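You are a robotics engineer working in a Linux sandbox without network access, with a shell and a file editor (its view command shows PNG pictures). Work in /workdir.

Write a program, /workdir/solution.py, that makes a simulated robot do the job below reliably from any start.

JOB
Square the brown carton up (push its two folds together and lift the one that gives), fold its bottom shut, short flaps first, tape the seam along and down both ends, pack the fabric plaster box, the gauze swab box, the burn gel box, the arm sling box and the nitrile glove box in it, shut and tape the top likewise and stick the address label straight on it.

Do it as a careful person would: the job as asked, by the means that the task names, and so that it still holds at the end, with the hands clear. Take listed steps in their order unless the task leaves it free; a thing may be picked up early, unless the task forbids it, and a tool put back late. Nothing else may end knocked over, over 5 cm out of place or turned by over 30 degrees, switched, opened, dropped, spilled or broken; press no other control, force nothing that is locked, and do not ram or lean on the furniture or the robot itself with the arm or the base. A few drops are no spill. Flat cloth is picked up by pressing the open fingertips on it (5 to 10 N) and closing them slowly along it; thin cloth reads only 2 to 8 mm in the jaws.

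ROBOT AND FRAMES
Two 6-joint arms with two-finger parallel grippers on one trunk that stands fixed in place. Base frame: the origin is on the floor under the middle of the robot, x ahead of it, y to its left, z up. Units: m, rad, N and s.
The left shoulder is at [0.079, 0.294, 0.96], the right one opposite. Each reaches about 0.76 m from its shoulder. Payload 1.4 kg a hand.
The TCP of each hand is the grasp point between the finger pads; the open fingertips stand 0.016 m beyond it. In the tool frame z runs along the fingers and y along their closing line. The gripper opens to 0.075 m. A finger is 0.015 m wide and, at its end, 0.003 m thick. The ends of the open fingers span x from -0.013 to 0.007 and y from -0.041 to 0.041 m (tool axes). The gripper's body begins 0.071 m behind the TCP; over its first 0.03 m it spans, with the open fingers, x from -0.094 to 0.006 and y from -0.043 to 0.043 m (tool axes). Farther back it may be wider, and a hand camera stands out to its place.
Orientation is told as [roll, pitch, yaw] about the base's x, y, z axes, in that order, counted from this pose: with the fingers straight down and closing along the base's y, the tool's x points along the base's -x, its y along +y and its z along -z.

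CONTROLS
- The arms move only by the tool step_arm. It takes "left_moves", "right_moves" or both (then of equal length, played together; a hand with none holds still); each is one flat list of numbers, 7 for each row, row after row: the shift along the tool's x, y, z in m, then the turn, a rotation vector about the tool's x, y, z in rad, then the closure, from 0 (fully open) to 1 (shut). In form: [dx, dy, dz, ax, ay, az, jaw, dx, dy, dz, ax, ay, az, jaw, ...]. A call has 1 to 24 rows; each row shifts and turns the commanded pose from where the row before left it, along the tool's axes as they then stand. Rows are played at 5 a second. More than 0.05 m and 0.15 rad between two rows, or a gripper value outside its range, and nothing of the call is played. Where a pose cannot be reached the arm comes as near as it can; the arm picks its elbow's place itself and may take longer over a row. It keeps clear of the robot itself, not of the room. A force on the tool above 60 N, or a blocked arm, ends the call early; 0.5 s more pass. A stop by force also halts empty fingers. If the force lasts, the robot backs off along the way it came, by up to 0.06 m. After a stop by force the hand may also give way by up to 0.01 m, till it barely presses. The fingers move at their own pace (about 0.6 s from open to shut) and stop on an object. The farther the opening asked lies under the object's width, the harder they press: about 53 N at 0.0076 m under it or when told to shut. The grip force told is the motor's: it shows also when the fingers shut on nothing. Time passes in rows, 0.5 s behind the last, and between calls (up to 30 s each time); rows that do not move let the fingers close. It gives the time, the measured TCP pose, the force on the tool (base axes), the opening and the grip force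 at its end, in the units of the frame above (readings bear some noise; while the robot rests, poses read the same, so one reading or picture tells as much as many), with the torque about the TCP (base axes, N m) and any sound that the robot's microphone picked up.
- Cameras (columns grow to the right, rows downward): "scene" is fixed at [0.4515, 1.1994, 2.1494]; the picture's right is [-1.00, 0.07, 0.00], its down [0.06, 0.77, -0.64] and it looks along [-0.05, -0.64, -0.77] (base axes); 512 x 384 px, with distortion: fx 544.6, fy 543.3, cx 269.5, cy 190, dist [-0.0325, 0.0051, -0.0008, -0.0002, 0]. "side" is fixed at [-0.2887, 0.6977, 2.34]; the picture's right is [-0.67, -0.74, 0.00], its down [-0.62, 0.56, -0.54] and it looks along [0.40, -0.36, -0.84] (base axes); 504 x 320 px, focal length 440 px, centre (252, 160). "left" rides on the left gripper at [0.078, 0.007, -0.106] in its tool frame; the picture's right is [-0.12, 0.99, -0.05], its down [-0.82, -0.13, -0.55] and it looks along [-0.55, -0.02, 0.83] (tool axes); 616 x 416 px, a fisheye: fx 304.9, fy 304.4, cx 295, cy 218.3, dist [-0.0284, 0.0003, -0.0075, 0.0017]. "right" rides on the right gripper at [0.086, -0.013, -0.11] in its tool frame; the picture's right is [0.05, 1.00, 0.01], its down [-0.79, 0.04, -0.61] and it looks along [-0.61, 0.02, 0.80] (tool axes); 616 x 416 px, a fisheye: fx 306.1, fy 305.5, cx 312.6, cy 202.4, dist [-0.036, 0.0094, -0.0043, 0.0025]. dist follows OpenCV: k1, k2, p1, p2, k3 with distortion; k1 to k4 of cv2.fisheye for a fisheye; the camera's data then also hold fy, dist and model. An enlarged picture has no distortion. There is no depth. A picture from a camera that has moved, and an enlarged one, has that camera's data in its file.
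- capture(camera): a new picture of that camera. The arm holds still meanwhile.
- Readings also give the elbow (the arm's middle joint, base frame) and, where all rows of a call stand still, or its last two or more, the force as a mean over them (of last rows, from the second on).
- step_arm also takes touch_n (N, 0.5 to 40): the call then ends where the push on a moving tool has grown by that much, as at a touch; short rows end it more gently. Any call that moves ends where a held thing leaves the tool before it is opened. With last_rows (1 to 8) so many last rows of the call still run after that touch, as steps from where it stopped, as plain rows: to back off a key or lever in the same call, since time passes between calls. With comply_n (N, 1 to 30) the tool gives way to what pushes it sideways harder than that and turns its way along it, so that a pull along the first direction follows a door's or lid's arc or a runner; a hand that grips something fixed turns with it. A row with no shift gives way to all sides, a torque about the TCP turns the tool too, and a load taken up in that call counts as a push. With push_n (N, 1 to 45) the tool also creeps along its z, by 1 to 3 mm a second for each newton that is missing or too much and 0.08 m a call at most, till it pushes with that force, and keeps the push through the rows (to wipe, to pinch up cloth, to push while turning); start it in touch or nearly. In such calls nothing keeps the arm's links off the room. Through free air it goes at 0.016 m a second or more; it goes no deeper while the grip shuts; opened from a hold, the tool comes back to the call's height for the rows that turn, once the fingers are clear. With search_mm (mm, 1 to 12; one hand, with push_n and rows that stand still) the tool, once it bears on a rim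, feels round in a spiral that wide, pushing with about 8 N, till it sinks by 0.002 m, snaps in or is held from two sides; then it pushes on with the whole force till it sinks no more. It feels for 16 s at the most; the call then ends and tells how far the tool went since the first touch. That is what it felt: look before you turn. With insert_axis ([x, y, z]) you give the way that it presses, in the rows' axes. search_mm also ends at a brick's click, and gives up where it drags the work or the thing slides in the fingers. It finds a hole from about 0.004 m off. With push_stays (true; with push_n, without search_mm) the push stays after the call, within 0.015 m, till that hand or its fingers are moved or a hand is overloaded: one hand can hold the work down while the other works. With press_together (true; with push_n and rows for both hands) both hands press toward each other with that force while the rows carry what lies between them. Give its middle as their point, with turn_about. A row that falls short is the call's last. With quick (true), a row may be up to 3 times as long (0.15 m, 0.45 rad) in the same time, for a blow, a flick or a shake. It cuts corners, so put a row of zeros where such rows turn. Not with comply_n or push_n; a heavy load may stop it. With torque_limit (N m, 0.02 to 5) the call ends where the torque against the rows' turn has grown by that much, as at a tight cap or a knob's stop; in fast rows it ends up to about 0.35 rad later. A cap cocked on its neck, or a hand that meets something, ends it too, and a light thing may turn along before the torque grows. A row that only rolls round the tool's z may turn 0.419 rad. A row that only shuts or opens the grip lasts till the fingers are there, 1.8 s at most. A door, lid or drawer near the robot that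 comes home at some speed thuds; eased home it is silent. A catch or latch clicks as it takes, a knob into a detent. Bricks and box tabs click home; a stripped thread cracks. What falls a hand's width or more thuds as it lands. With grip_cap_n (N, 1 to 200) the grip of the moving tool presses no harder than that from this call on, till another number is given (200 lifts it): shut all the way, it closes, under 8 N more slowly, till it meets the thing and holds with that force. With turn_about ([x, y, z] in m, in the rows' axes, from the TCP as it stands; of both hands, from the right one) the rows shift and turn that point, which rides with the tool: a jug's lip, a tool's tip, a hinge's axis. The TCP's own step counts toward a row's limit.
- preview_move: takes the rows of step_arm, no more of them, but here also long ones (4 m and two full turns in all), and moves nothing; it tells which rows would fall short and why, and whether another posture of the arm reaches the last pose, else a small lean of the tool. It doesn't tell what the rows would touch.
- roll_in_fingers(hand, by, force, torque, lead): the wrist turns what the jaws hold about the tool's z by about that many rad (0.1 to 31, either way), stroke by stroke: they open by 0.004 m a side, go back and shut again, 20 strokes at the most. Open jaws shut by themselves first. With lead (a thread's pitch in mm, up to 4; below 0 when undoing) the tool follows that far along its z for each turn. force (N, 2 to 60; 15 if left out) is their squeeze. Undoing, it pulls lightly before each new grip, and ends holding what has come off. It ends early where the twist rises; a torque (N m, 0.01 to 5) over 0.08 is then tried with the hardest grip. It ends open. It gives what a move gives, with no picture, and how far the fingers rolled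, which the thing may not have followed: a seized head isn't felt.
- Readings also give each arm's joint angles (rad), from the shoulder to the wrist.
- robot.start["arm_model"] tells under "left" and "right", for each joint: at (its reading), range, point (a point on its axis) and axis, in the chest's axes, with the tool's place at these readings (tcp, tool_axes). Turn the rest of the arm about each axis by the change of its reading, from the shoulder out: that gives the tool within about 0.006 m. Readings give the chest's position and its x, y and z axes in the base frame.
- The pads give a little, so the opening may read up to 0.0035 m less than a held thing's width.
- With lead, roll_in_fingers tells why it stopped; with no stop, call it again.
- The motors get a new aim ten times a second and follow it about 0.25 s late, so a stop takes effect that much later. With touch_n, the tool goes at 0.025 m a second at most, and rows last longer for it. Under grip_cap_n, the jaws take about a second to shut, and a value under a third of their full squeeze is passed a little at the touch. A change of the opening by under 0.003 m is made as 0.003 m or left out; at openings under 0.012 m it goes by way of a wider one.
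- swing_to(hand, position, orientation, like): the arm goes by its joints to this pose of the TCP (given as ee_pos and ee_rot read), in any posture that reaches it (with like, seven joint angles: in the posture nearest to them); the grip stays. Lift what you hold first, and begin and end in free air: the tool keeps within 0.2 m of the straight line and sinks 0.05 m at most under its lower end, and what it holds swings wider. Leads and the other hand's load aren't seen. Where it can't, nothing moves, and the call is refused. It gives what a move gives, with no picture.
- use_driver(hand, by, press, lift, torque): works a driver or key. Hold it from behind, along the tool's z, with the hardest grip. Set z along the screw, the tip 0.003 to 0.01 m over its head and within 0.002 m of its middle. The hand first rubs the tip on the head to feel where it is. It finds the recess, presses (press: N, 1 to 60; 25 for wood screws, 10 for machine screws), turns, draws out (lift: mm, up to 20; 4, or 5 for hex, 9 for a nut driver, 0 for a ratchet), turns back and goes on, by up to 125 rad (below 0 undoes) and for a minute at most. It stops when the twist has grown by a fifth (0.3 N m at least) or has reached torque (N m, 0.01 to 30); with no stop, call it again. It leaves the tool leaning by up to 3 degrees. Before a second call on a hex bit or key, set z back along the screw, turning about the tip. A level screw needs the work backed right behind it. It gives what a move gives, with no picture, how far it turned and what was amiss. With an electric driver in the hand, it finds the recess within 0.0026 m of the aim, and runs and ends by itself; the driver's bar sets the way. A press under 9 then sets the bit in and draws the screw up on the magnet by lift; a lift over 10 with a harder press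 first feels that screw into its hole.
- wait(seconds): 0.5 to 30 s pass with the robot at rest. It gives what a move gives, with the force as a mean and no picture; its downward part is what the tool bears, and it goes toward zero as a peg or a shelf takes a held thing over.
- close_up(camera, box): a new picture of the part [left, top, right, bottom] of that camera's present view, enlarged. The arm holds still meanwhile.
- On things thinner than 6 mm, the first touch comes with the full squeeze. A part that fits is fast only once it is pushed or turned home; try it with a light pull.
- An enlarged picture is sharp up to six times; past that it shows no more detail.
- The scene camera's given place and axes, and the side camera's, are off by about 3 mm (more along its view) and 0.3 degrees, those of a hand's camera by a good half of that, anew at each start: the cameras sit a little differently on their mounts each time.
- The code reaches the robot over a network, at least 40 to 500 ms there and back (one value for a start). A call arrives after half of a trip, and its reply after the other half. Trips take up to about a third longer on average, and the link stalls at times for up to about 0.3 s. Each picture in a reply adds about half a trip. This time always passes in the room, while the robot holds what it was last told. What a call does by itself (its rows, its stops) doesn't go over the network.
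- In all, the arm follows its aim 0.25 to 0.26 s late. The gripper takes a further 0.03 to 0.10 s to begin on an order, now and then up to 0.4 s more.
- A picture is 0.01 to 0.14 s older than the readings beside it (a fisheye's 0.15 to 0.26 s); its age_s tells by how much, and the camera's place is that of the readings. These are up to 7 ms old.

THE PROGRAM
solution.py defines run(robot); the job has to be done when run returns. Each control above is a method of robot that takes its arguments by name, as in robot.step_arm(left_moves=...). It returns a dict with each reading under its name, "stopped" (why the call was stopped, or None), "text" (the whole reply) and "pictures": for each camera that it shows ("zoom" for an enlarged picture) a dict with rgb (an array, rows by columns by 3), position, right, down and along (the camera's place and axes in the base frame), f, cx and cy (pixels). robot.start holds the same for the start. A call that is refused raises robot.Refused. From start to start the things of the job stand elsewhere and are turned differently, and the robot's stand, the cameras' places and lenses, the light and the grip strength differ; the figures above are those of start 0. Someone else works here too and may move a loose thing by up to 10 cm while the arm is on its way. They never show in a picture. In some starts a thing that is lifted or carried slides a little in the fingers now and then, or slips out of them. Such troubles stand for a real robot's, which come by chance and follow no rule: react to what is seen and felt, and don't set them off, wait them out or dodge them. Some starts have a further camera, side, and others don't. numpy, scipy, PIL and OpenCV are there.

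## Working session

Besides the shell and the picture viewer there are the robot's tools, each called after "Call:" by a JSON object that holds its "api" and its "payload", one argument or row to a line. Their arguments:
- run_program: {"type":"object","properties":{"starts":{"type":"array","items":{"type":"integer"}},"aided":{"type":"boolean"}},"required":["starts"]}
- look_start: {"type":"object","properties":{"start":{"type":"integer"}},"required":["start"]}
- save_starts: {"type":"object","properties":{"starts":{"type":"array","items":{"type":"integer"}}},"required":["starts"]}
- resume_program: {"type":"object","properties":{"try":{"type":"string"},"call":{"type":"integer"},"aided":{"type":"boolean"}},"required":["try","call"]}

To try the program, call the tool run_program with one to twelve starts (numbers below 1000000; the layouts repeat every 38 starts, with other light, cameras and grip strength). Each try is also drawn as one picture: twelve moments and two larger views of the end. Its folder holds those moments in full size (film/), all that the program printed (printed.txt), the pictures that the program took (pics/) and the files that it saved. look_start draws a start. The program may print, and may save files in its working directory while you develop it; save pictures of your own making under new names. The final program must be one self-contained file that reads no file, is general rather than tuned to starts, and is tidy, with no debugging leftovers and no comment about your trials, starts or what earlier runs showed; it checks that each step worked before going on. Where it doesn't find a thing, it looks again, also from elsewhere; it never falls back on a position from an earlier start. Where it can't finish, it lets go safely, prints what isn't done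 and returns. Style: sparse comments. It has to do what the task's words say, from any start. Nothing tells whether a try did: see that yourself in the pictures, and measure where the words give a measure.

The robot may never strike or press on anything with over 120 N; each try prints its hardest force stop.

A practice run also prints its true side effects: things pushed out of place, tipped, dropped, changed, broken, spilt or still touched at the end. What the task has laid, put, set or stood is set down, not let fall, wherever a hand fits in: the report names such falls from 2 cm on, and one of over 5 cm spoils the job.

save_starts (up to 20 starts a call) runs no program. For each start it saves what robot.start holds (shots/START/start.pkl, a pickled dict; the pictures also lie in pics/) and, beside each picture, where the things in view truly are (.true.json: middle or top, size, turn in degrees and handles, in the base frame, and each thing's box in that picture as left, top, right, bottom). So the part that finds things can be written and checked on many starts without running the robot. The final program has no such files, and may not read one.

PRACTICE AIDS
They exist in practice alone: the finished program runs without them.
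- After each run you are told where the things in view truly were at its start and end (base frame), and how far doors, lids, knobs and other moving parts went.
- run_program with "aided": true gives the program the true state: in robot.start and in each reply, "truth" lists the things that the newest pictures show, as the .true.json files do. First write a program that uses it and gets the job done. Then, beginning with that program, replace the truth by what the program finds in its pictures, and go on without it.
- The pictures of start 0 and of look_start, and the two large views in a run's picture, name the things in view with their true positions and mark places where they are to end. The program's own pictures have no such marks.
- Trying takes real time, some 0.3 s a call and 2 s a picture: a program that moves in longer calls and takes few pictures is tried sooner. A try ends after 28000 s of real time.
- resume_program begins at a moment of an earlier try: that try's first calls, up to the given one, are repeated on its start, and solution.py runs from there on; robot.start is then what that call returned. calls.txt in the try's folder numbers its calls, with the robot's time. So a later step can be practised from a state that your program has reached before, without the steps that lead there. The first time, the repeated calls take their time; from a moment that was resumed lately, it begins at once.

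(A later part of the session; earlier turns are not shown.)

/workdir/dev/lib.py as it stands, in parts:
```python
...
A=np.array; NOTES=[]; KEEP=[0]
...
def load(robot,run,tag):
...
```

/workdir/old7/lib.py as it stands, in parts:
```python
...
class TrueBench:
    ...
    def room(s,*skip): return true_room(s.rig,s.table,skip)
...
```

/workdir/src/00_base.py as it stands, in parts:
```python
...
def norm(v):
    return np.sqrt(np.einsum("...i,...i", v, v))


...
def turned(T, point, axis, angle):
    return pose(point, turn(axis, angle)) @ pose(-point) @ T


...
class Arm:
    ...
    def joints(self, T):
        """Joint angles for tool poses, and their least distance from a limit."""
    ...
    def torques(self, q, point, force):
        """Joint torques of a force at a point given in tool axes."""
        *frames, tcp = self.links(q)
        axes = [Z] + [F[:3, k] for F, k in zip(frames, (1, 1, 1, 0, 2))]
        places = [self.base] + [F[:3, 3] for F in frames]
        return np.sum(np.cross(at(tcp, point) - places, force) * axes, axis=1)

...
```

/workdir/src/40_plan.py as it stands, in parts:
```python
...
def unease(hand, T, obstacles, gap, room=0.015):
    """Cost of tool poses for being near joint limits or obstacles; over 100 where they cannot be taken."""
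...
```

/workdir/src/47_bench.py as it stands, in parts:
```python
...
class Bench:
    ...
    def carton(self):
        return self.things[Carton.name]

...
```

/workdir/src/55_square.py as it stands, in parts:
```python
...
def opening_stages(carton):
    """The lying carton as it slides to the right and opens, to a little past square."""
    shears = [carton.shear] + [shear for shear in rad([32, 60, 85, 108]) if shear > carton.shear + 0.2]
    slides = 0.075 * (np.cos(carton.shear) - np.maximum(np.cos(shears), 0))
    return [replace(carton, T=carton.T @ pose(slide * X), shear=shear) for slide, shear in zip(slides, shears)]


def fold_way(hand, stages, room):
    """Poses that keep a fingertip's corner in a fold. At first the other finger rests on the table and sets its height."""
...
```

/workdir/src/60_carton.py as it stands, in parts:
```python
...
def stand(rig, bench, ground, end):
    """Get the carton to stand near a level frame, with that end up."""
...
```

Call:
{"api": "run_program", "payload": {
  "starts": [47,56,73,42,49,44],
  "aided": true
}}

```text
start 47: the program ran to its end; ended at 1173 s after 597 calls; force stops 0; side effects: none; picture: runs/098_start47/film.png
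truly, at the start (base frame, m): brown carton middle [0.347, 0.031, 0.752], turned -85.0 degrees; fabric plaster box middle [0.479, 0.33, 0.762], turned 124.0 degrees; brown carton inside top [0.303, 0.027, 0.828], turned -85.0 degrees; gauze swab box middle [0.313, 0.26, 0.768], turned 78.0 degrees; burn gel box middle [0.404, -0.518, 0.764], turned 91.0 degrees; arm sling box middle [0.313, 0.385, 0.764], turned 152.0 degrees; nitrile glove box middle [0.246, -0.513, 0.765], turned 6.0 degrees; address label middle [0.593, 0.217, 0.824], turned -95.0 degrees; brown carton left wall middle [0.344, 0.066, 0.758], turned to 2.0 degrees (shut 90.0, open 0.0); brown carton left bottom flap middle [0.259, 0.058, 0.758], turned to 0.0 degrees (shut 90.0, open 0.0); brown carton front bottom flap middle [0.259, 0.023, 0.752], turned to 0.0 degrees (shut 90.0, open 0.0); brown carton left top flap middle [0.428, 0.074, 0.758], turned to 0.0 degrees (shut 90.0, open 0.0); red tape gun middle [0.384, -0.306, 0.778], turned -31.0 degrees; brown carton front top flap middle [0.435, 0.039, 0.752], turned to 0.0 degrees (shut 90.0, open 0.0); brown carton back wall middle [0.361, -0.118, 0.76], turned to 178.0 degrees (shut 90.0, open 0.0); brown carton back bottom flap middle [0.273, -0.126, 0.76], turned to 0.1 degrees (shut 90.0, open 0.0)
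truly, at the end (base frame, m): brown carton middle [0.42, -0.038, 0.876], turned 126.0 degrees; fabric plaster box middle [0.479, 0.33, 0.762], turned 124.0 degrees; gauze swab box middle [0.575, 0.35, 0.768], turned -75.0 degrees; burn gel box middle [0.354, -0.483, 0.764], turned 135.0 degrees; arm sling box middle [0.313, 0.385, 0.764], turned 152.0 degrees; nitrile glove box middle [0.246, -0.513, 0.765], turned 6.0 degrees; address label middle [0.593, 0.217, 0.824], turned -95.0 degrees; red tape gun middle [0.501, -0.473, 0.778], turned 60.0 degrees; brown carton left bottom flap middle [0.411, -0.153, 0.961], turned to 0.0 degrees (shut 90.0, open 0.0); brown carton back bottom flap middle [0.264, -0.092, 0.963], turned to -18.2 degrees (shut 90.0, open 0.0); brown carton left wall middle [0.411, -0.153, 0.876], turned to 71.7 degrees (shut 90.0, open 0.0); brown carton back wall middle [0.273, -0.085, 0.876], turned to 108.3 degrees (shut 90.0, open 0.0)
truly, parts that move: brown carton left wall turns from 90 (shut) to 0 (open) degrees: 2 at the start, 2 to 135 on the way, 71.7 at the end; brown carton left bottom flap turns from 90 (shut) to 0 (open) degrees: 0 at the start, 0 to 0 on the way, 0 at the end; brown carton front bottom flap turns from 90 (shut) to 0 (open) degrees: 0 at the start, 0 to 0 on the way, 0 at the end; brown carton left top flap turns from 90 (shut) to 0 (open) degrees: 0 at the start, 0 to 0 on the way, -0 at the end; brown carton front top flap turns from 90 (shut) to 0 (open) degrees: 0 at the start, 0 to 1.4 on the way, 0.3 at the end; brown carton back wall turns from 90 (shut) to 0 (open) degrees: 178 at the start, 45 to 178 on the way, 108.3 at the end; brown carton back bottom flap turns from 90 (shut) to 0 (open) degrees: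 0.1 at the start, -38.9 to 0.1 on the way, -18.2 at the end; brown carton right wall turns from 90 (shut) to 0 (open) degrees: 2 at the start, 2 to 87.3 on the way, 71.7 at the end
trouble: a finger slipped off a fold
  124 push_folds:75<square:111<square_up:116<persist:28
trouble: a finger slipped off a fold
  177 push_folds:75<square:111<square_up:116<persist:28
trouble: the carton does not stand as it should
  347 stand:227<persist:28
trouble: the carton does not stand as it should
  464 stand:227<persist:28
trouble: the carton does not stand as it should
  592 stand:227<persist:28
FAILED stand the carton up 597 the carton does not stand as it should stand:227<persist:28

start 56: the program ran to its end; ended at 1082 s after 579 calls; force stops 0; side effects: rc burn gel broken; nitrile glove box was let fall 3 cm into its place; picture: runs/098_start56/film.png
truly, at the start (base frame, m): brown carton middle [0.392, 0.218, 0.747], turned -71.0 degrees; fabric plaster box middle [0.274, 0.37, 0.757], turned -168.0 degrees; brown carton inside top [0.35, 0.203, 0.823], turned -71.0 degrees; gauze swab box middle [0.685, -0.18, 0.763], turned 3.0 degrees; burn gel box middle [0.318, 0.488, 0.759], turned 90.0 degrees; arm sling box middle [0.524, -0.27, 0.759], turned -15.0 degrees; nitrile glove box middle [0.25, 0.49, 0.76], turned -78.0 degrees; address label middle [0.501, 0.555, 0.82], turned -49.0 degrees; brown carton back bottom flap middle [0.357, 0.047, 0.756], turned to 0.0 degrees (shut 90.0, open 0.0); brown carton back wall middle [0.441, 0.077, 0.756], turned to 178.0 degrees (shut 90.0, open 0.0); brown carton front bottom flap middle [0.308, 0.189, 0.747], turned to 0.0 degrees (shut 90.0, open 0.0); brown carton left bottom flap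 middle [0.3, 0.223, 0.753], turned to 0.0 degrees (shut 90.0, open 0.0); brown carton left wall middle [0.38, 0.251, 0.753], turned to 2.0 degrees (shut 90.0, open 0.0); brown carton left top flap middle [0.461, 0.279, 0.753], turned to 0.0 degrees (shut 90.0, open 0.0); brown carton back top flap middle [0.525, 0.106, 0.756], turned to 0.0 degrees (shut 90.0, open 0.0); brown carton front top flap middle [0.476, 0.247, 0.747], turned to 0.0 degrees (shut 90.0, open 0.0)
truly, at the end (base frame, m): brown carton middle [0.553, 0.044, 0.797], turned -55.0 degrees; fabric plaster box middle [0.449, 0.412, 0.757], turned 131.0 degrees; brown carton inside top [0.49, 0.001, 0.753], turned -55.0 degrees; gauze swab box middle [0.685, -0.18, 0.763], turned 3.0 degrees; burn gel box middle [0.312, 0.49, 0.759], turned 89.0 degrees; arm sling box middle [0.649, -0.307, 0.759], turned -30.0 degrees; nitrile glove box middle [0.431, 0.028, 0.768], turned 126.0 degrees; address label middle [0.501, 0.555, 0.82], turned -49.0 degrees; red tape gun middle [0.427, -0.256, 0.774], turned -60.0 degrees; label feeder middle [0.527, 0.578, 0.782], turned -49.0 degrees
truly, parts that move: brown carton back bottom flap turns from 90 (shut) to 0 (open) degrees: 0 at the start, -12.1 to 90.3 on the way, 90.2 at the end; brown carton back wall turns from 90 (shut) to 0 (open) degrees: 178 at the start, 45 to 178 on the way, 92.5 at the end; brown carton front bottom flap turns from 90 (shut) to 0 (open) degrees: 0 at the start, -1 to 90.3 on the way, 90.2 at the end; brown carton left bottom flap turns from 90 (shut) to 0 (open) degrees: 0 at the start, 0 to 131.3 on the way, 89.8 at the end; brown carton left wall turns from 90 (shut) to 0 (open) degrees: 2 at the start, 2 to 135 on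 the way, 87.5 at the end; brown carton left top flap turns from 90 (shut) to 0 (open) degrees: 0 at the start, -1.4 to 0.2 on the way, -1.3 at the end; brown carton back top flap turns from 90 (shut) to 0 (open) degrees: 0 at the start, -6.2 to 1.2 on the way, -1.4 at the end; brown carton front top flap turns from 90 (shut) to 0 (open) degrees: 0 at the start, -1.1 to 1.8 on the way, -0 at the end
trouble: a move was stopped: stopped in row 14 (left hand): the held thing left the tool; the commanded pose is now the measured one
  99 play:214<travel:149<hover:176<lay:57<relay:106<passes:89<put_aside:129
trouble: the burn gel box was not gripped
  521 take:45<fetch:139<bring:147<pack_one:39<persist:28
trouble: the burn gel box was not gripped
  547 take:45<fetch:139<bring:147<pack_one:39<persist:28
trouble: the burn gel box was not gripped
  572 take:45<fetch:139<bring:147<pack_one:39<persist:28
FAILED pack the boxes 579 the burn gel box was not gripped take:45<fetch:139<bring:147<pack_one:39<persist:28

start 73: the program ran to its end; ended at 997 s after 610 calls; force stops 0; side effects: none; picture: runs/098_start73/film.png
truly, at the start (base frame, m): brown carton middle [0.508, 0.161, 0.75], turned -75.0 degrees; fabric plaster box middle [0.508, -0.338, 0.761], turned -114.0 degrees; brown carton inside top [0.465, 0.149, 0.827], turned -75.0 degrees; gauze swab box middle [0.424, 0.501, 0.766], turned 15.0 degrees; burn gel box middle [0.625, -0.316, 0.763], turned -109.0 degrees; arm sling box middle [0.577, 0.506, 0.763], turned 18.0 degrees; nitrile glove box middle [0.45, 0.351, 0.764], turned 92.0 degrees; address label middle [0.667, 0.426, 0.823], turned -89.0 degrees; brown carton left bottom flap middle [0.417, 0.172, 0.756], turned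 to 0.0 degrees (shut 90.0, open 0.0); brown carton left wall middle [0.499, 0.194, 0.756], turned to 2.0 degrees (shut 90.0, open 0.0); brown carton front bottom flap middle [0.422, 0.138, 0.75], turned to 0.0 degrees (shut 90.0, open 0.0); brown carton left top flap middle [0.581, 0.216, 0.756], turned to 0.0 degrees (shut 90.0, open 0.0); brown carton front top flap middle [0.594, 0.184, 0.75], turned to 0.0 degrees (shut 90.0, open 0.0); label feeder middle [0.702, 0.427, 0.786], turned -89.0 degrees; brown carton back bottom flap middle [0.461, -0.007, 0.759], turned to 0.0 degrees (shut 90.0, open 0.0); brown carton back wall middle [0.547, 0.016, 0.759], turned to 178.0 degrees (shut 90.0, open 0.0)
truly, at the end (base frame, m): brown carton middle [0.587, 0.0, 0.801], turned -62.0 degrees; gauze swab box middle [0.424, 0.501, 0.766], turned 15.0 degrees; arm sling box middle [0.577, 0.506, 0.763], turned 18.0 degrees; nitrile glove box middle [0.528, 0.364, 0.764], turned 77.0 degrees; address label middle [0.667, 0.426, 0.823], turned -89.0 degrees; red tape gun middle [0.475, -0.329, 0.777], turned -60.0 degrees
truly, parts that move: brown carton left bottom flap turns from 90 (shut) to 0 (open) degrees: 0 at the start, 0 to 129.4 on the way, 89.9 at the end; brown carton left wall turns from 90 (shut) to 0 (open) degrees: 2 at the start, 2 to 135 on the way, 88.2 at the end; brown carton front bottom flap turns from 90 (shut) to 0 (open) degrees: 0 at the start, -3 to 90.3 on the way, 90.2 at the end; brown carton left top flap turns from 90 (shut) to 0 (open) degrees: 0 at the start, -0.7 to 0 on the way, -0.7 at the end; brown carton front top flap turns from 90 (shut) to 0 (open) degrees: 0 at the start, -2 to 1.7 on the way, 0.7 at the end; brown carton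 back bottom flap turns from 90 (shut) to 0 (open) degrees: 0 at the start, -9.3 to 90.3 on the way, 90.2 at the end; brown carton back wall turns from 90 (shut) to 0 (open) degrees: 178 at the start, 45 to 178 on the way, 91.8 at the end; brown carton right bottom flap turns from 90 (shut) to 0 (open) degrees: -0 at the start, -0 to 126.2 on the way, 89.9 at the end
trouble: a move was stopped: stopped in row 9 (left hand): the held thing left the tool; the commanded pose is now the measured one
  451 play:214<travel:149<hover:176<lay:57<bring:148<pack_one:39<persist:28
trouble: the nitrile glove box was not gripped
  555 take:45<relay:106<passes:89<put_aside:129<fetch:141<bring:147<pack_one
trouble: the nitrile glove box was not gripped
  578 take:45<relay:106<passes:89<put_aside:129<fetch:141<bring:147<pack_one
trouble: the nitrile glove box was not gripped
  604 take:45<relay:106<passes:89<put_aside:129<fetch:141<bring:147<pack_one
FAILED pack the boxes 610 the nitrile glove box was not gripped take:45<relay:106<passes:89<put_aside:129<fetch:141<bring:147<pack_one:39<persist:28

start 42: the program ran to its end; ended at 630 s after 352 calls; force stops 0; side effects: none; picture: runs/098_start42/film.png
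truly, at the start (base frame, m): brown carton middle [0.399, 0.068, 0.748], turned -91.0 degrees; fabric plaster box middle [0.258, 0.229, 0.759], turned 97.0 degrees; brown carton inside top [0.354, 0.069, 0.825], turned -91.0 degrees; gauze swab box middle [0.282, -0.409, 0.765], turned 115.0 degrees; burn gel box middle [0.331, 0.382, 0.761], turned -41.0 degrees; arm sling box middle [0.424, 0.222, 0.761], turned -150.0 degrees; nitrile glove box middle [0.502, -0.455, 0.762], turned 55.0 degrees; address label middle [0.531, 0.31, 0.821], turned -91.0 degrees; brown carton left bottom flap middle [0.315, 0.105, 0.754], turned to 0.0 degrees (shut 90.0, open 0.0); brown carton front bottom flap middle [0.31, 0.07, 0.748], turned to 0.0 degrees (shut 90.0, open 0.0); brown carton left wall middle [0.4, 0.103, 0.754], turned to 2.0 degrees (shut 90.0, open 0.0); red tape gun middle [0.412, -0.28, 0.775], turned 10.0 degrees; brown carton left top flap middle [0.484, 0.101, 0.754], turned to 0.0 degrees (shut 90.0, open 0.0); brown carton front top flap middle [0.487, 0.066, 0.748], turned to 0.0 degrees (shut 90.0, open 0.0); brown carton back bottom flap middle [0.306, -0.079, 0.757], turned to 0.0 degrees (shut 90.0, open 0.0); brown carton back wall middle [0.395, -0.082, 0.757], turned to 178.0 degrees (shut 90.0, open 0.0)
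truly, at the end (base frame, m): brown carton middle [0.362, 0.033, 0.873], turned -177.0 degrees; fabric plaster box middle [0.275, 0.3, 0.759], turned 90.0 degrees; gauze swab box middle [0.249, -0.398, 0.765], turned 90.0 degrees; burn gel box middle [0.331, 0.382, 0.761], turned -41.0 degrees; arm sling box middle [0.433, 0.338, 0.761], turned 119.0 degrees; nitrile glove box middle [0.502, -0.455, 0.762], turned 55.0 degrees; address label middle [0.531, 0.31, 0.821], turned -91.0 degrees; red tape gun middle [0.346, -0.502, 0.775], turned -120.0 degrees; brown carton back bottom flap middle [0.295, -0.108, 0.961], turned to -4.5 degrees (shut 90.0, open 0.0); brown carton back wall middle [0.295, -0.105, 0.873], turned to 119.4 degrees (shut 90.0, open 0.0); brown carton right bottom flap middle [0.218, -0.04, 0.958], turned to 1.4 degrees (shut 90.0, open 0.0); brown carton right wall middle [0.217, -0.04, 0.873], turned to 60.6 degrees (shut 90.0, open 0.0); brown carton back top flap middle [0.295, -0.105, 0.784], turned to 0.3 degrees (shut 90.0, open 0.0)
truly, parts that move: brown carton left bottom flap turns from 90 (shut) to 0 (open) degrees: 0 at the start, 0 to 4.7 on the way, 1.4 at the end; brown carton front bottom flap turns from 90 (shut) to 0 (open) degrees: 0 at the start, -1.5 to 0.3 on the way, 0.3 at the end; brown carton left wall turns from 90 (shut) to 0 (open) degrees: 2 at the start, 2 to 135 on the way, 60.6 at the end; brown carton left top flap turns from 90 (shut) to 0 (open) degrees: 0 at the start, -0.5 to 0 on the way, -0.5 at the end; brown carton front top flap turns from 90 (shut) to 0 (open) degrees: 0 at the start, 0 to 5 on the way, 1.3 at the end; brown carton back bottom flap turns from 90 (shut) to 0 (open) degrees: 0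 at the start, -15.9 to 0 on the way, -4.5 at the end; brown carton back wall turns from 90 (shut) to 0 (open) degrees: 178 at the start, 45 to 178 on the way, 119.4 at the end; brown carton right bottom flap turns from 90 (shut) to 0 (open) degrees: -0 at the start, -3 to 7.2 on the way, 1.4 at the end
trouble: the carton is not to be found
  273 seek:167<find:170<fold_short_flaps:51<persist:28
trouble: there is no room to move the carton
  330 choose_ground:75<slide:212<stand:226<persist:28
trouble: there is no room to move the carton
  346 choose_ground:75<slide:212<stand:226<persist:28
FAILED fold the bottom's short flaps 352 there is no room to move the carton choose_ground:75<slide:212<stand:226<persist:28

start 49: the program ran to its end; ended at 342 s after 246 calls; force stops 0; side effects: none; picture: runs/098_start49/film.png
truly, at the start (base frame, m): brown carton middle [0.425, -0.102, 0.746], turned -105.0 degrees; fabric plaster box middle [0.604, 0.221, 0.756], turned -32.0 degrees; brown carton inside top [0.382, -0.091, 0.822], turned -105.0 degrees; gauze swab box middle [0.414, 0.193, 0.762], turned -168.0 degrees; burn gel box middle [0.218, -0.567, 0.758], turned -18.0 degrees; arm sling box middle [0.435, 0.068, 0.758], turned 143.0 degrees; nitrile glove box middle [0.405, -0.646, 0.759], turned -57.0 degrees; address label middle [0.609, 0.102, 0.819], turned -105.0 degrees; red tape gun middle [0.369, -0.446, 0.773], turned -5.0 degrees; brown carton right wall middle [0.377, -0.281, 0.748], turned to 2.0 degrees (shut 90.0, open 0.0); brown carton right bottom flap middle [0.295, -0.259, 0.748], turned to -0.0 degrees (shut 90.0, open 0.0); brown carton back wall middle [0.386, -0.247, 0.755], turned to 178.0 degrees (shut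 90.0, open 0.0); brown carton back bottom flap middle [0.3, -0.224, 0.755], turned to 0.0 degrees (shut 90.0, open 0.0); brown carton back top flap middle [0.472, -0.27, 0.755], turned to 0.0 degrees (shut 90.0, open 0.0)
truly, at the end (base frame, m): brown carton middle [0.439, -0.056, 0.746], turned -107.0 degrees; fabric plaster box middle [0.604, 0.221, 0.756], turned -32.0 degrees; brown carton inside top [0.396, -0.043, 0.822], turned -107.0 degrees; gauze swab box middle [0.414, 0.193, 0.762], turned -168.0 degrees; burn gel box middle [0.227, -0.522, 0.758], turned -1.0 degrees; arm sling box middle [0.505, 0.197, 0.758], turned -105.0 degrees; nitrile glove box middle [0.479, -0.624, 0.759], turned -1.0 degrees; address label middle [0.609, 0.102, 0.819], turned -105.0 degrees; red tape gun middle [0.352, -0.549, 0.773], turned 46.0 degrees; brown carton right bottom flap middle [0.303, -0.208, 0.748], turned to -0.0 degrees (shut 90.0, open 0.0); brown carton right wall middle [0.384, -0.233, 0.748], turned to 2.0 degrees (shut 90.0, open 0.0); brown carton back bottom flap middle [0.309, -0.173, 0.755], turned to 0.0 degrees (shut 90.0, open 0.0)
truly, parts that move: brown carton right wall turns from 90 (shut) to 0 (open) degrees: 2 at the start, 2 to 2 on the way, 2 at the end; brown carton right bottom flap turns from 90 (shut) to 0 (open) degrees: -0 at the start, -0 to -0 on the way, -0 at the end; brown carton back wall turns from 90 (shut) to 0 (open) degrees: 178 at the start, 178 to 178 on the way, 178 at the end; brown carton back bottom flap turns from 90 (shut) to 0 (open) degrees: 0 at the start, 0 to 0 on the way, 0 at the end; brown carton back top flap turns from 90 (shut) to 0 (open) degrees: 0 at the start, 0 to 0 on the way, 0 at the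 end; brown carton front bottom flap turns from 90 (shut) to 0 (open) degrees: 0 at the start, 0 to 0 on the way, 0 at the end; brown carton left bottom flap turns from 90 (shut) to 0 (open) degrees: 0 at the start, 0 to 0 on the way, 0 at the end; brown carton left wall turns from 90 (shut) to 0 (open) degrees: 2 at the start, 2 to 2 on the way, 2 at the end
trouble: a finger slipped off a fold
  177 push_folds:75<square:111<square_up:116<persist:28
trouble: a finger slipped off a fold
  208 push_folds:75<square:111<square_up:116<persist:28
trouble: a finger slipped off a fold
  239 push_folds:75<square:111<square_up:116<persist:28
FAILED square the carton 246 a finger slipped off a fold push_folds:75<square:111<square_up:116<persist:28

start 44: the program ran to its end; ended at 1175 s after 765 calls; force stops 1, the hardest at 73 N; side effects: none; picture: runs/098_start44/film.png
truly, at the start (base frame, m): brown carton middle [0.426, 0.04, 0.748], turned -86.0 degrees; fabric plaster box middle [0.422, 0.256, 0.758], turned -172.0 degrees; brown carton inside top [0.381, 0.037, 0.824], turned -86.0 degrees; gauze swab box middle [0.345, -0.452, 0.763], turned 34.0 degrees; burn gel box middle [0.402, 0.38, 0.76], turned 1.0 degrees; arm sling box middle [0.315, 0.28, 0.76], turned 151.0 degrees; nitrile glove box middle [0.589, -0.439, 0.761], turned 120.0 degrees; address label middle [0.537, 0.292, 0.821], turned -86.0 degrees; red tape gun middle [0.476, -0.301, 0.775], turned 8.0 degrees; brown carton right bottom flap middle [0.353, -0.15, 0.75], turned to -0.0 degrees (shut 90.0, open 0.0); brown carton back bottom flap middle [0.346, -0.115, 0.757], turned to 0.0 degrees (shut 90.0, open 0.0); label feeder middle [0.572, 0.294, 0.783],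 turned -86.0 degrees; brown carton right wall middle [0.437, -0.145, 0.75], turned to 2.0 degrees (shut 90.0, open 0.0); brown carton back wall middle [0.435, -0.11, 0.757], turned to 178.0 degrees (shut 90.0, open 0.0)
truly, at the end (base frame, m): brown carton middle [0.507, -0.079, 0.798], turned -72.0 degrees; gauze swab box middle [0.469, -0.076, 0.769], turned 92.0 degrees; burn gel box middle [0.424, -0.176, 0.767], turned 108.0 degrees; arm sling box middle [0.399, -0.042, 0.791], turned -69.0 degrees; address label middle [0.537, 0.292, 0.821], turned -86.0 degrees; red tape gun middle [0.39, -0.348, 0.775], turned 150.0 degrees; brown carton right top flap middle [0.469, -0.211, 0.883], turned to 1.1 degrees (shut 90.0, open 0.0); brown carton back top flap middle [0.362, -0.133, 0.887], turned to -1.4 degrees (shut 90.0, open 0.0)
truly, parts that move: brown carton right bottom flap turns from 90 (shut) to 0 (open) degrees: -0 at the start, -0 to 132.9 on the way, 89.8 at the end; brown carton back bottom flap turns from 90 (shut) to 0 (open) degrees: 0 at the start, -13.1 to 90.3 on the way, 90.1 at the end; brown carton right wall turns from 90 (shut) to 0 (open) degrees: 2 at the start, 2 to 87.8 on the way, 87.4 at the end; brown carton back wall turns from 90 (shut) to 0 (open) degrees: 178 at the start, 45 to 178 on the way, 92.6 at the end; brown carton left bottom flap turns from 90 (shut) to 0 (open) degrees: 0 at the start, 0 to 127.7 on the way, 89.8 at the end; brown carton left wall turns from 90 (shut) to 0 (open) degrees: 2 at the start, 2 to 135 on the way, 87.4 at the end; brown carton left top flap turns from 90 (shut) to 0 (open) degrees: 0 at the start, -53.2 to 0 on the way, -27.7 at the end; brown carton front bottom flap turns from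 90 (shut) to 0 (open) degrees: 0 at the start, -1.6 to 90.3 on the way, 90.1 at the end
trouble: a move was stopped: stopped in row 4 (left hand): the force on the tool passed its limit at 73 N (the readings are from after the stop); the commanded pose is now the measured one
  543 play:214<grip:235<lay:64<bring:148<pack_one:39<persist:28
trouble: the fabric plaster box is no longer where it was
  604 confirm:176<take:42<relay:106<passes:89<put_aside:129<fetch:141<bring:
trouble: the fabric plaster box is no longer where it was
  711 confirm:176<take:42<fetch:139<bring:147<pack_one:39<persist:28
trouble: there is no room to reach the fabric plaster box
  727 shove:75<draw_nearer:92<free_up:117<put_aside:128<fetch:141<bring:147<
trouble: there is no room to reach the fabric plaster box
  743 shove:75<draw_nearer:92<free_up:117<put_aside:128<fetch:141<bring:147<
trouble: there is no room to reach the fabric plaster box
  759 shove:75<draw_nearer:92<free_up:117<put_aside:128<fetch:141<bring:147<
FAILED pack the boxes 765 there is no room to reach the fabric plaster box shove:75<draw_nearer:92<free_up:117<put_aside:128<fetch:141<bring:147<pack_one:39<persist:28
```

```bash
cd /workdir
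dev/who 098_start49 168 178 150; echo; dev/who 098_start49 203 208 150; echo; dev/who 098_start47 118 124 150; grep "^==" runs/098_start44/log.txt | tail -1
```

```text
169 push_folds:62 l[445 21 766] g0.0 F[0.1 0.1 -0.1] e[0 1 2] r[343 -381 768] g17.0 F[1.1 0.7 -1.8] e[-1 2 0]
170 push_folds:64 l[447 22 767] g0.0 F[-0.1 0.8 0.7] e[-2 1 1]
171 push_folds:64 l[444 23 766] g0.0 F[-0.1 0.8 1. ] e[1 0 3]
172 push_folds:64 l[444 23 767] g0.0 F[0. 0.4 0.5] e[2 0 2]
173 push_folds:64 r[342 -380 768] g17.0 F[1.1 0.9 -2.1] e[0 0 1]
174 push_folds:65 l[438 28 755] g0.0 F[0.1 0.3 2.2] e[7 -6 6] r[339 -380 762] g16.6 F[-1.3 0.1 4.4] e[2 0 -1]
175 push_folds:66 l[437 26 755] g0.0 F[-2.4 9.5 10.3] e[2 -25 6] r[340 -379 761] g16.8 F[-1.9 -1.6 4.7] e[2 -1 -1]
176 push_folds:73 l[426 9 761] g0.0 F[-0.3 2.3 1.1] e[18 7 -1] r[340 -379 762] g17.0 F[-7. -7.5 12.7] e[4 7 -1]
177 push_folds:73 l[417 -15 774] g0.0 F[-0.3 2.5 2. ] e[28 31 -15] r[340 -380 761] g17.4 F[-6.1 -10.8 7.1] e[4 8 -1]

203 push_folds:62 l[441 18 768] g0.0 F[-0.3 0.4 0.5] e[1 0 0] r[342 -388 773] g21.0 F[0.4 0.4 -1.1] e[2 0 0]
204 push_folds:65 l[435 23 755] g0.0 F[-0.7 0.9 3.9] e[7 -5 6] r[335 -386 763] g20.6 F[-1. 0. 3.5] e[9 -2 2]
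205 push_folds:66 l[434 20 755] g0.0 F[-2.8 9.4 10.6] e[3 -25 6] r[336 -385 762] g20.8 F[-1.4 -1.6 3.2] e[8 -3 2]
206 push_folds:73 l[428 7 759] g0.0 F[-0.2 3.1 2. ] e[13 3 1] r[337 -385 763] g21.1 F[-3.9 -6.1 6. ] e[9 5 3]
207 push_folds:73 l[431 6 761] g0.0 F[1.1 7.4 1.3] e[10 4 -1] r[338 -381 762] g20.3 F[-1.7 -8. -1.4] e[8 2 3]
208 push_folds:73 l[403 -50 791] g0.0 F[-0.2 0.5 -1.4] e[40 62 -33] r[332 -318 777] g21.0 F[2.5 0.7 -3.7] e[16 -64 -17]

118 push_folds:64 l[335 160 774] g0.0 F[-0.5 0.8 1. ] e[-1 0 0]
119 push_folds:64 r[366 -253 777] g15.7 F[0.9 1.1 -1.5] e[2 -2 2]
120 push_folds:64 r[367 -255 777] g15.7 F[-0.1 -0. -0. ] e[1 0 1]
121 push_folds:65 l[334 163 764] g0.0 F[-0.4 0.9 3.6] e[0 -4 1] r[363 -258 768] g15.7 F[-1.1 -1.2 3.4] e[5 4 2]
122 push_folds:66 l[333 161 764] g0.0 F[-6.7 19.8 25.8] e[3 -24 2] r[363 -258 768] g15.7 F[-0.6 -2.5 2.1] e[5 3 2]
123 push_folds:73 l[332 151 771] g0.0 F[-1.9 5.7 5.5] e[3 1 -5] r[363 -257 769] g16.2 F[-2.5 -8.7 7. ] e[4 11 2]
124 push_folds:73 l[332 134 783] g0.0 F[-1.2 4.2 3.5] e[3 20 -19] r[349 -218 774] g15.7 F[3.1 2.7 -5.8] e[20 -30 -6]
== 14 pack the boxes call 662 t=1080 real 1500 cpu 160
```

```bash
cd /workdir
cat > dev/t2.py <<'EOF'
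from lib import *
def dig(h,T,way):
    q=h.joints(T)[0]; L=np.column_stack([h.torques(q,TIP,a) for a in (X,Y,Z)]); C=L.T/STIFFNESS@L; f=np.linalg.solve(C,way); d=C@way
    return -f[2]/norm(f[:2]), d[2]/(d@way)
for run in ('098_start49','098_start47','098_start44','098_start73','098_start56','098_start42'):
    b,w,lay=load(None,run,'2'); S=opening_stages(w.carton); al=w.carton.T[:3,0]; out=[]
    for h in b.hands:
        way,gap,c=fold_way(h,S,w.room(Carton)); T=way[0]; p=at(T,TIP); d=al*h.side
        out.append('%s c%.0f p%s dig%s'%(h.name[0],c,(d@T[:3,:3]).round(2),A(dig(h,T,d)).round(1)))
        for a in (.2,.4,.6)*(h.side>0):
            U=turned(T,p,np.cross(Z,d),a); out.append('%s/%.0f'%(A(dig(h,U,d)).round(1),unease(h,U[None],w.room(Carton)[1:]+TRUNK,0)[0]))
    print(run[-2:],*out)
EOF
dev/py t2.py; for s in 44 73 56 42; do grep -A3 "push_folds:66" runs/098_start$s/who.txt | head -4 | sed 's/step_arm //;s/push_folds[^ ]*//;s/\[ */[/g;s/  */ /g' | cut -c1-120; done
```

```text
49 l c10 p[ 0.33 -0.84  0.44] dig[0.8 0.4] [0.8 0.4]/0 [0.7 0.3]/0 [0.3 0.2]/0 r c5 p[0.16 0.92 0.35] dig[1.  0.1]
47 l c10 p[ 0.26 -0.79  0.56] dig[0.9 0.7] [1.2 0.5]/0 [1.2 0.4]/0 [0.8 0.2]/0 r c5 p[0.19 0.92 0.35] dig[1.  0.2]
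44 l c9 p[ 0.29 -0.78  0.55] dig[0.8 0.5] [0.9 0.4]/0 [0.8 0.3]/0 [0.5 0.2]/0 r c5 p[0.16 0.92 0.36] dig[0.8 0.2]
73 l c9 p[ 0.4  -0.77  0.5 ] dig[0.7 0.4] [0.8 0.4]/0 [0.7 0.3]/0 [0.4 0.2]/0 r c5 p[0.35 0.91 0.23] dig[0.6 0.1]
56 l c10 p[ 0.33 -0.78  0.53] dig[0.8 0.4] [1.  0.3]/0 [1.  0.2]/0 [0.5 0.1]/0 r c5 p[0.18 0.91 0.38] dig[0.7 0.2]
42 l c9 p[ 0.37 -0.77  0.52] dig[0.8 0.4] [0.9 0.4]/0 [0.9 0.3]/0 [0.5 0.2]/0 r c5 p[0.32 0.92 0.22] dig[1.  0.3]
116 l[416 167 759] g0.0 F[-3.9 10. 12.1] e[3 -17 2] r[437 -245 763] g15.8 F[-0.3 -2.3 2.6] e[5 2 4]
117 l[411 161 761] g0.0 F[-1.1 3. 1.7] e[8 3 0] r[435 -233 764] g15.6 F[0.3 -4. 2.8] e[7 -2 3]
118 l[410 163 760] g0.0 F[-1.2 7.2 -0.4] e[8 2 1] r[435 -234 764] g15.2 F[0.8 -8.2 1. ] e[6 -1 4]
119 l[413 164 760] g0.0 F[-0.5 12.4 -3.7] e[5 1 1] r[435 -235 763] g14.8 F[2.1 -13.4 -2.4] e[6 1 5]
154 l[470 283 760] g0.0 F[-5.1 6.9 10.6] e[6 -15 2] r[568 -114 763] g14.6 F[1.3 -0.6 0.5] e[5 1 4]
155 l[464 274 762] g0.0 F[-1.2 2.5 2. ] e[9 8 0] r[567 -108 763] g14.6 F[-0. -4.5 4.6] e[4 2 3]
156 l[464 275 761] g0.0 F[-2.4 6.7 -0.1] e[10 7 1] r[567 -108 763] g14.2 F[2.1 -8. 2.2] e[3 2 3]
157 l[463 276 759] g0.0 F[-3.5 12. -3.5] e[10 5 3] r[569 -109 763] g13.7 F[4.8 -12.9 -1.2] e[2 3 3]
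149 l[340 344 758] g0.0 F[-9.2 10.7 16.4] e[11 -21 4] r[472 -54 763] g18.8 F[-0.7 -2.8 2.4] e[5 2 2]
150 l[341 327 759] g0.0 F[-0.6 1. 0.9] e[6 11 1] r[473 -53 764] g19.0 F[-2.8 -10.4 8.8] e[2 9 1]
151 l[346 324 765] g0.0 F[-2.6 5.1 2.3] e[1 14 -6] r[462 -39 764] g19.3 F[0.9 -8.3 2. ] e[13 -5 0]
152 l[347 327 764] g0.0 F[-4.6 11.2 0. ] e[-1 11 -5] r[465 -38 764] g19.9 F[5.1 -11. -2.7] e[9 -6 1]
172 l[391 199 759] g0.0 F[-4. 11.4 11.5] e[4 -23 3] r[376 -220 765] g20.9 F[-0.6 -1.5 1.6] e[9 1 3]
173 l[384 184 760] g0.0 F[-0.7 1.8 1.5] e[12 7 1] r[376 -220 765] g21.2 F[-1.8 -6.9 6. ] e[9 10 4]
174 l[383 179 763] g0.0 F[-0.9 5.7 1. ] e[13 12 -2] r[376 -220 764] g20.6 F[-1.9 -11.1 3.8] e[9 10 4]
175 l[385 184 762] g0.0 F[-1.3 13.8 -0.2] e[11 7 -1] r[385 -218 764] g19.7 F[0.9 -14.2 -3.8] e[0 7 4]
```

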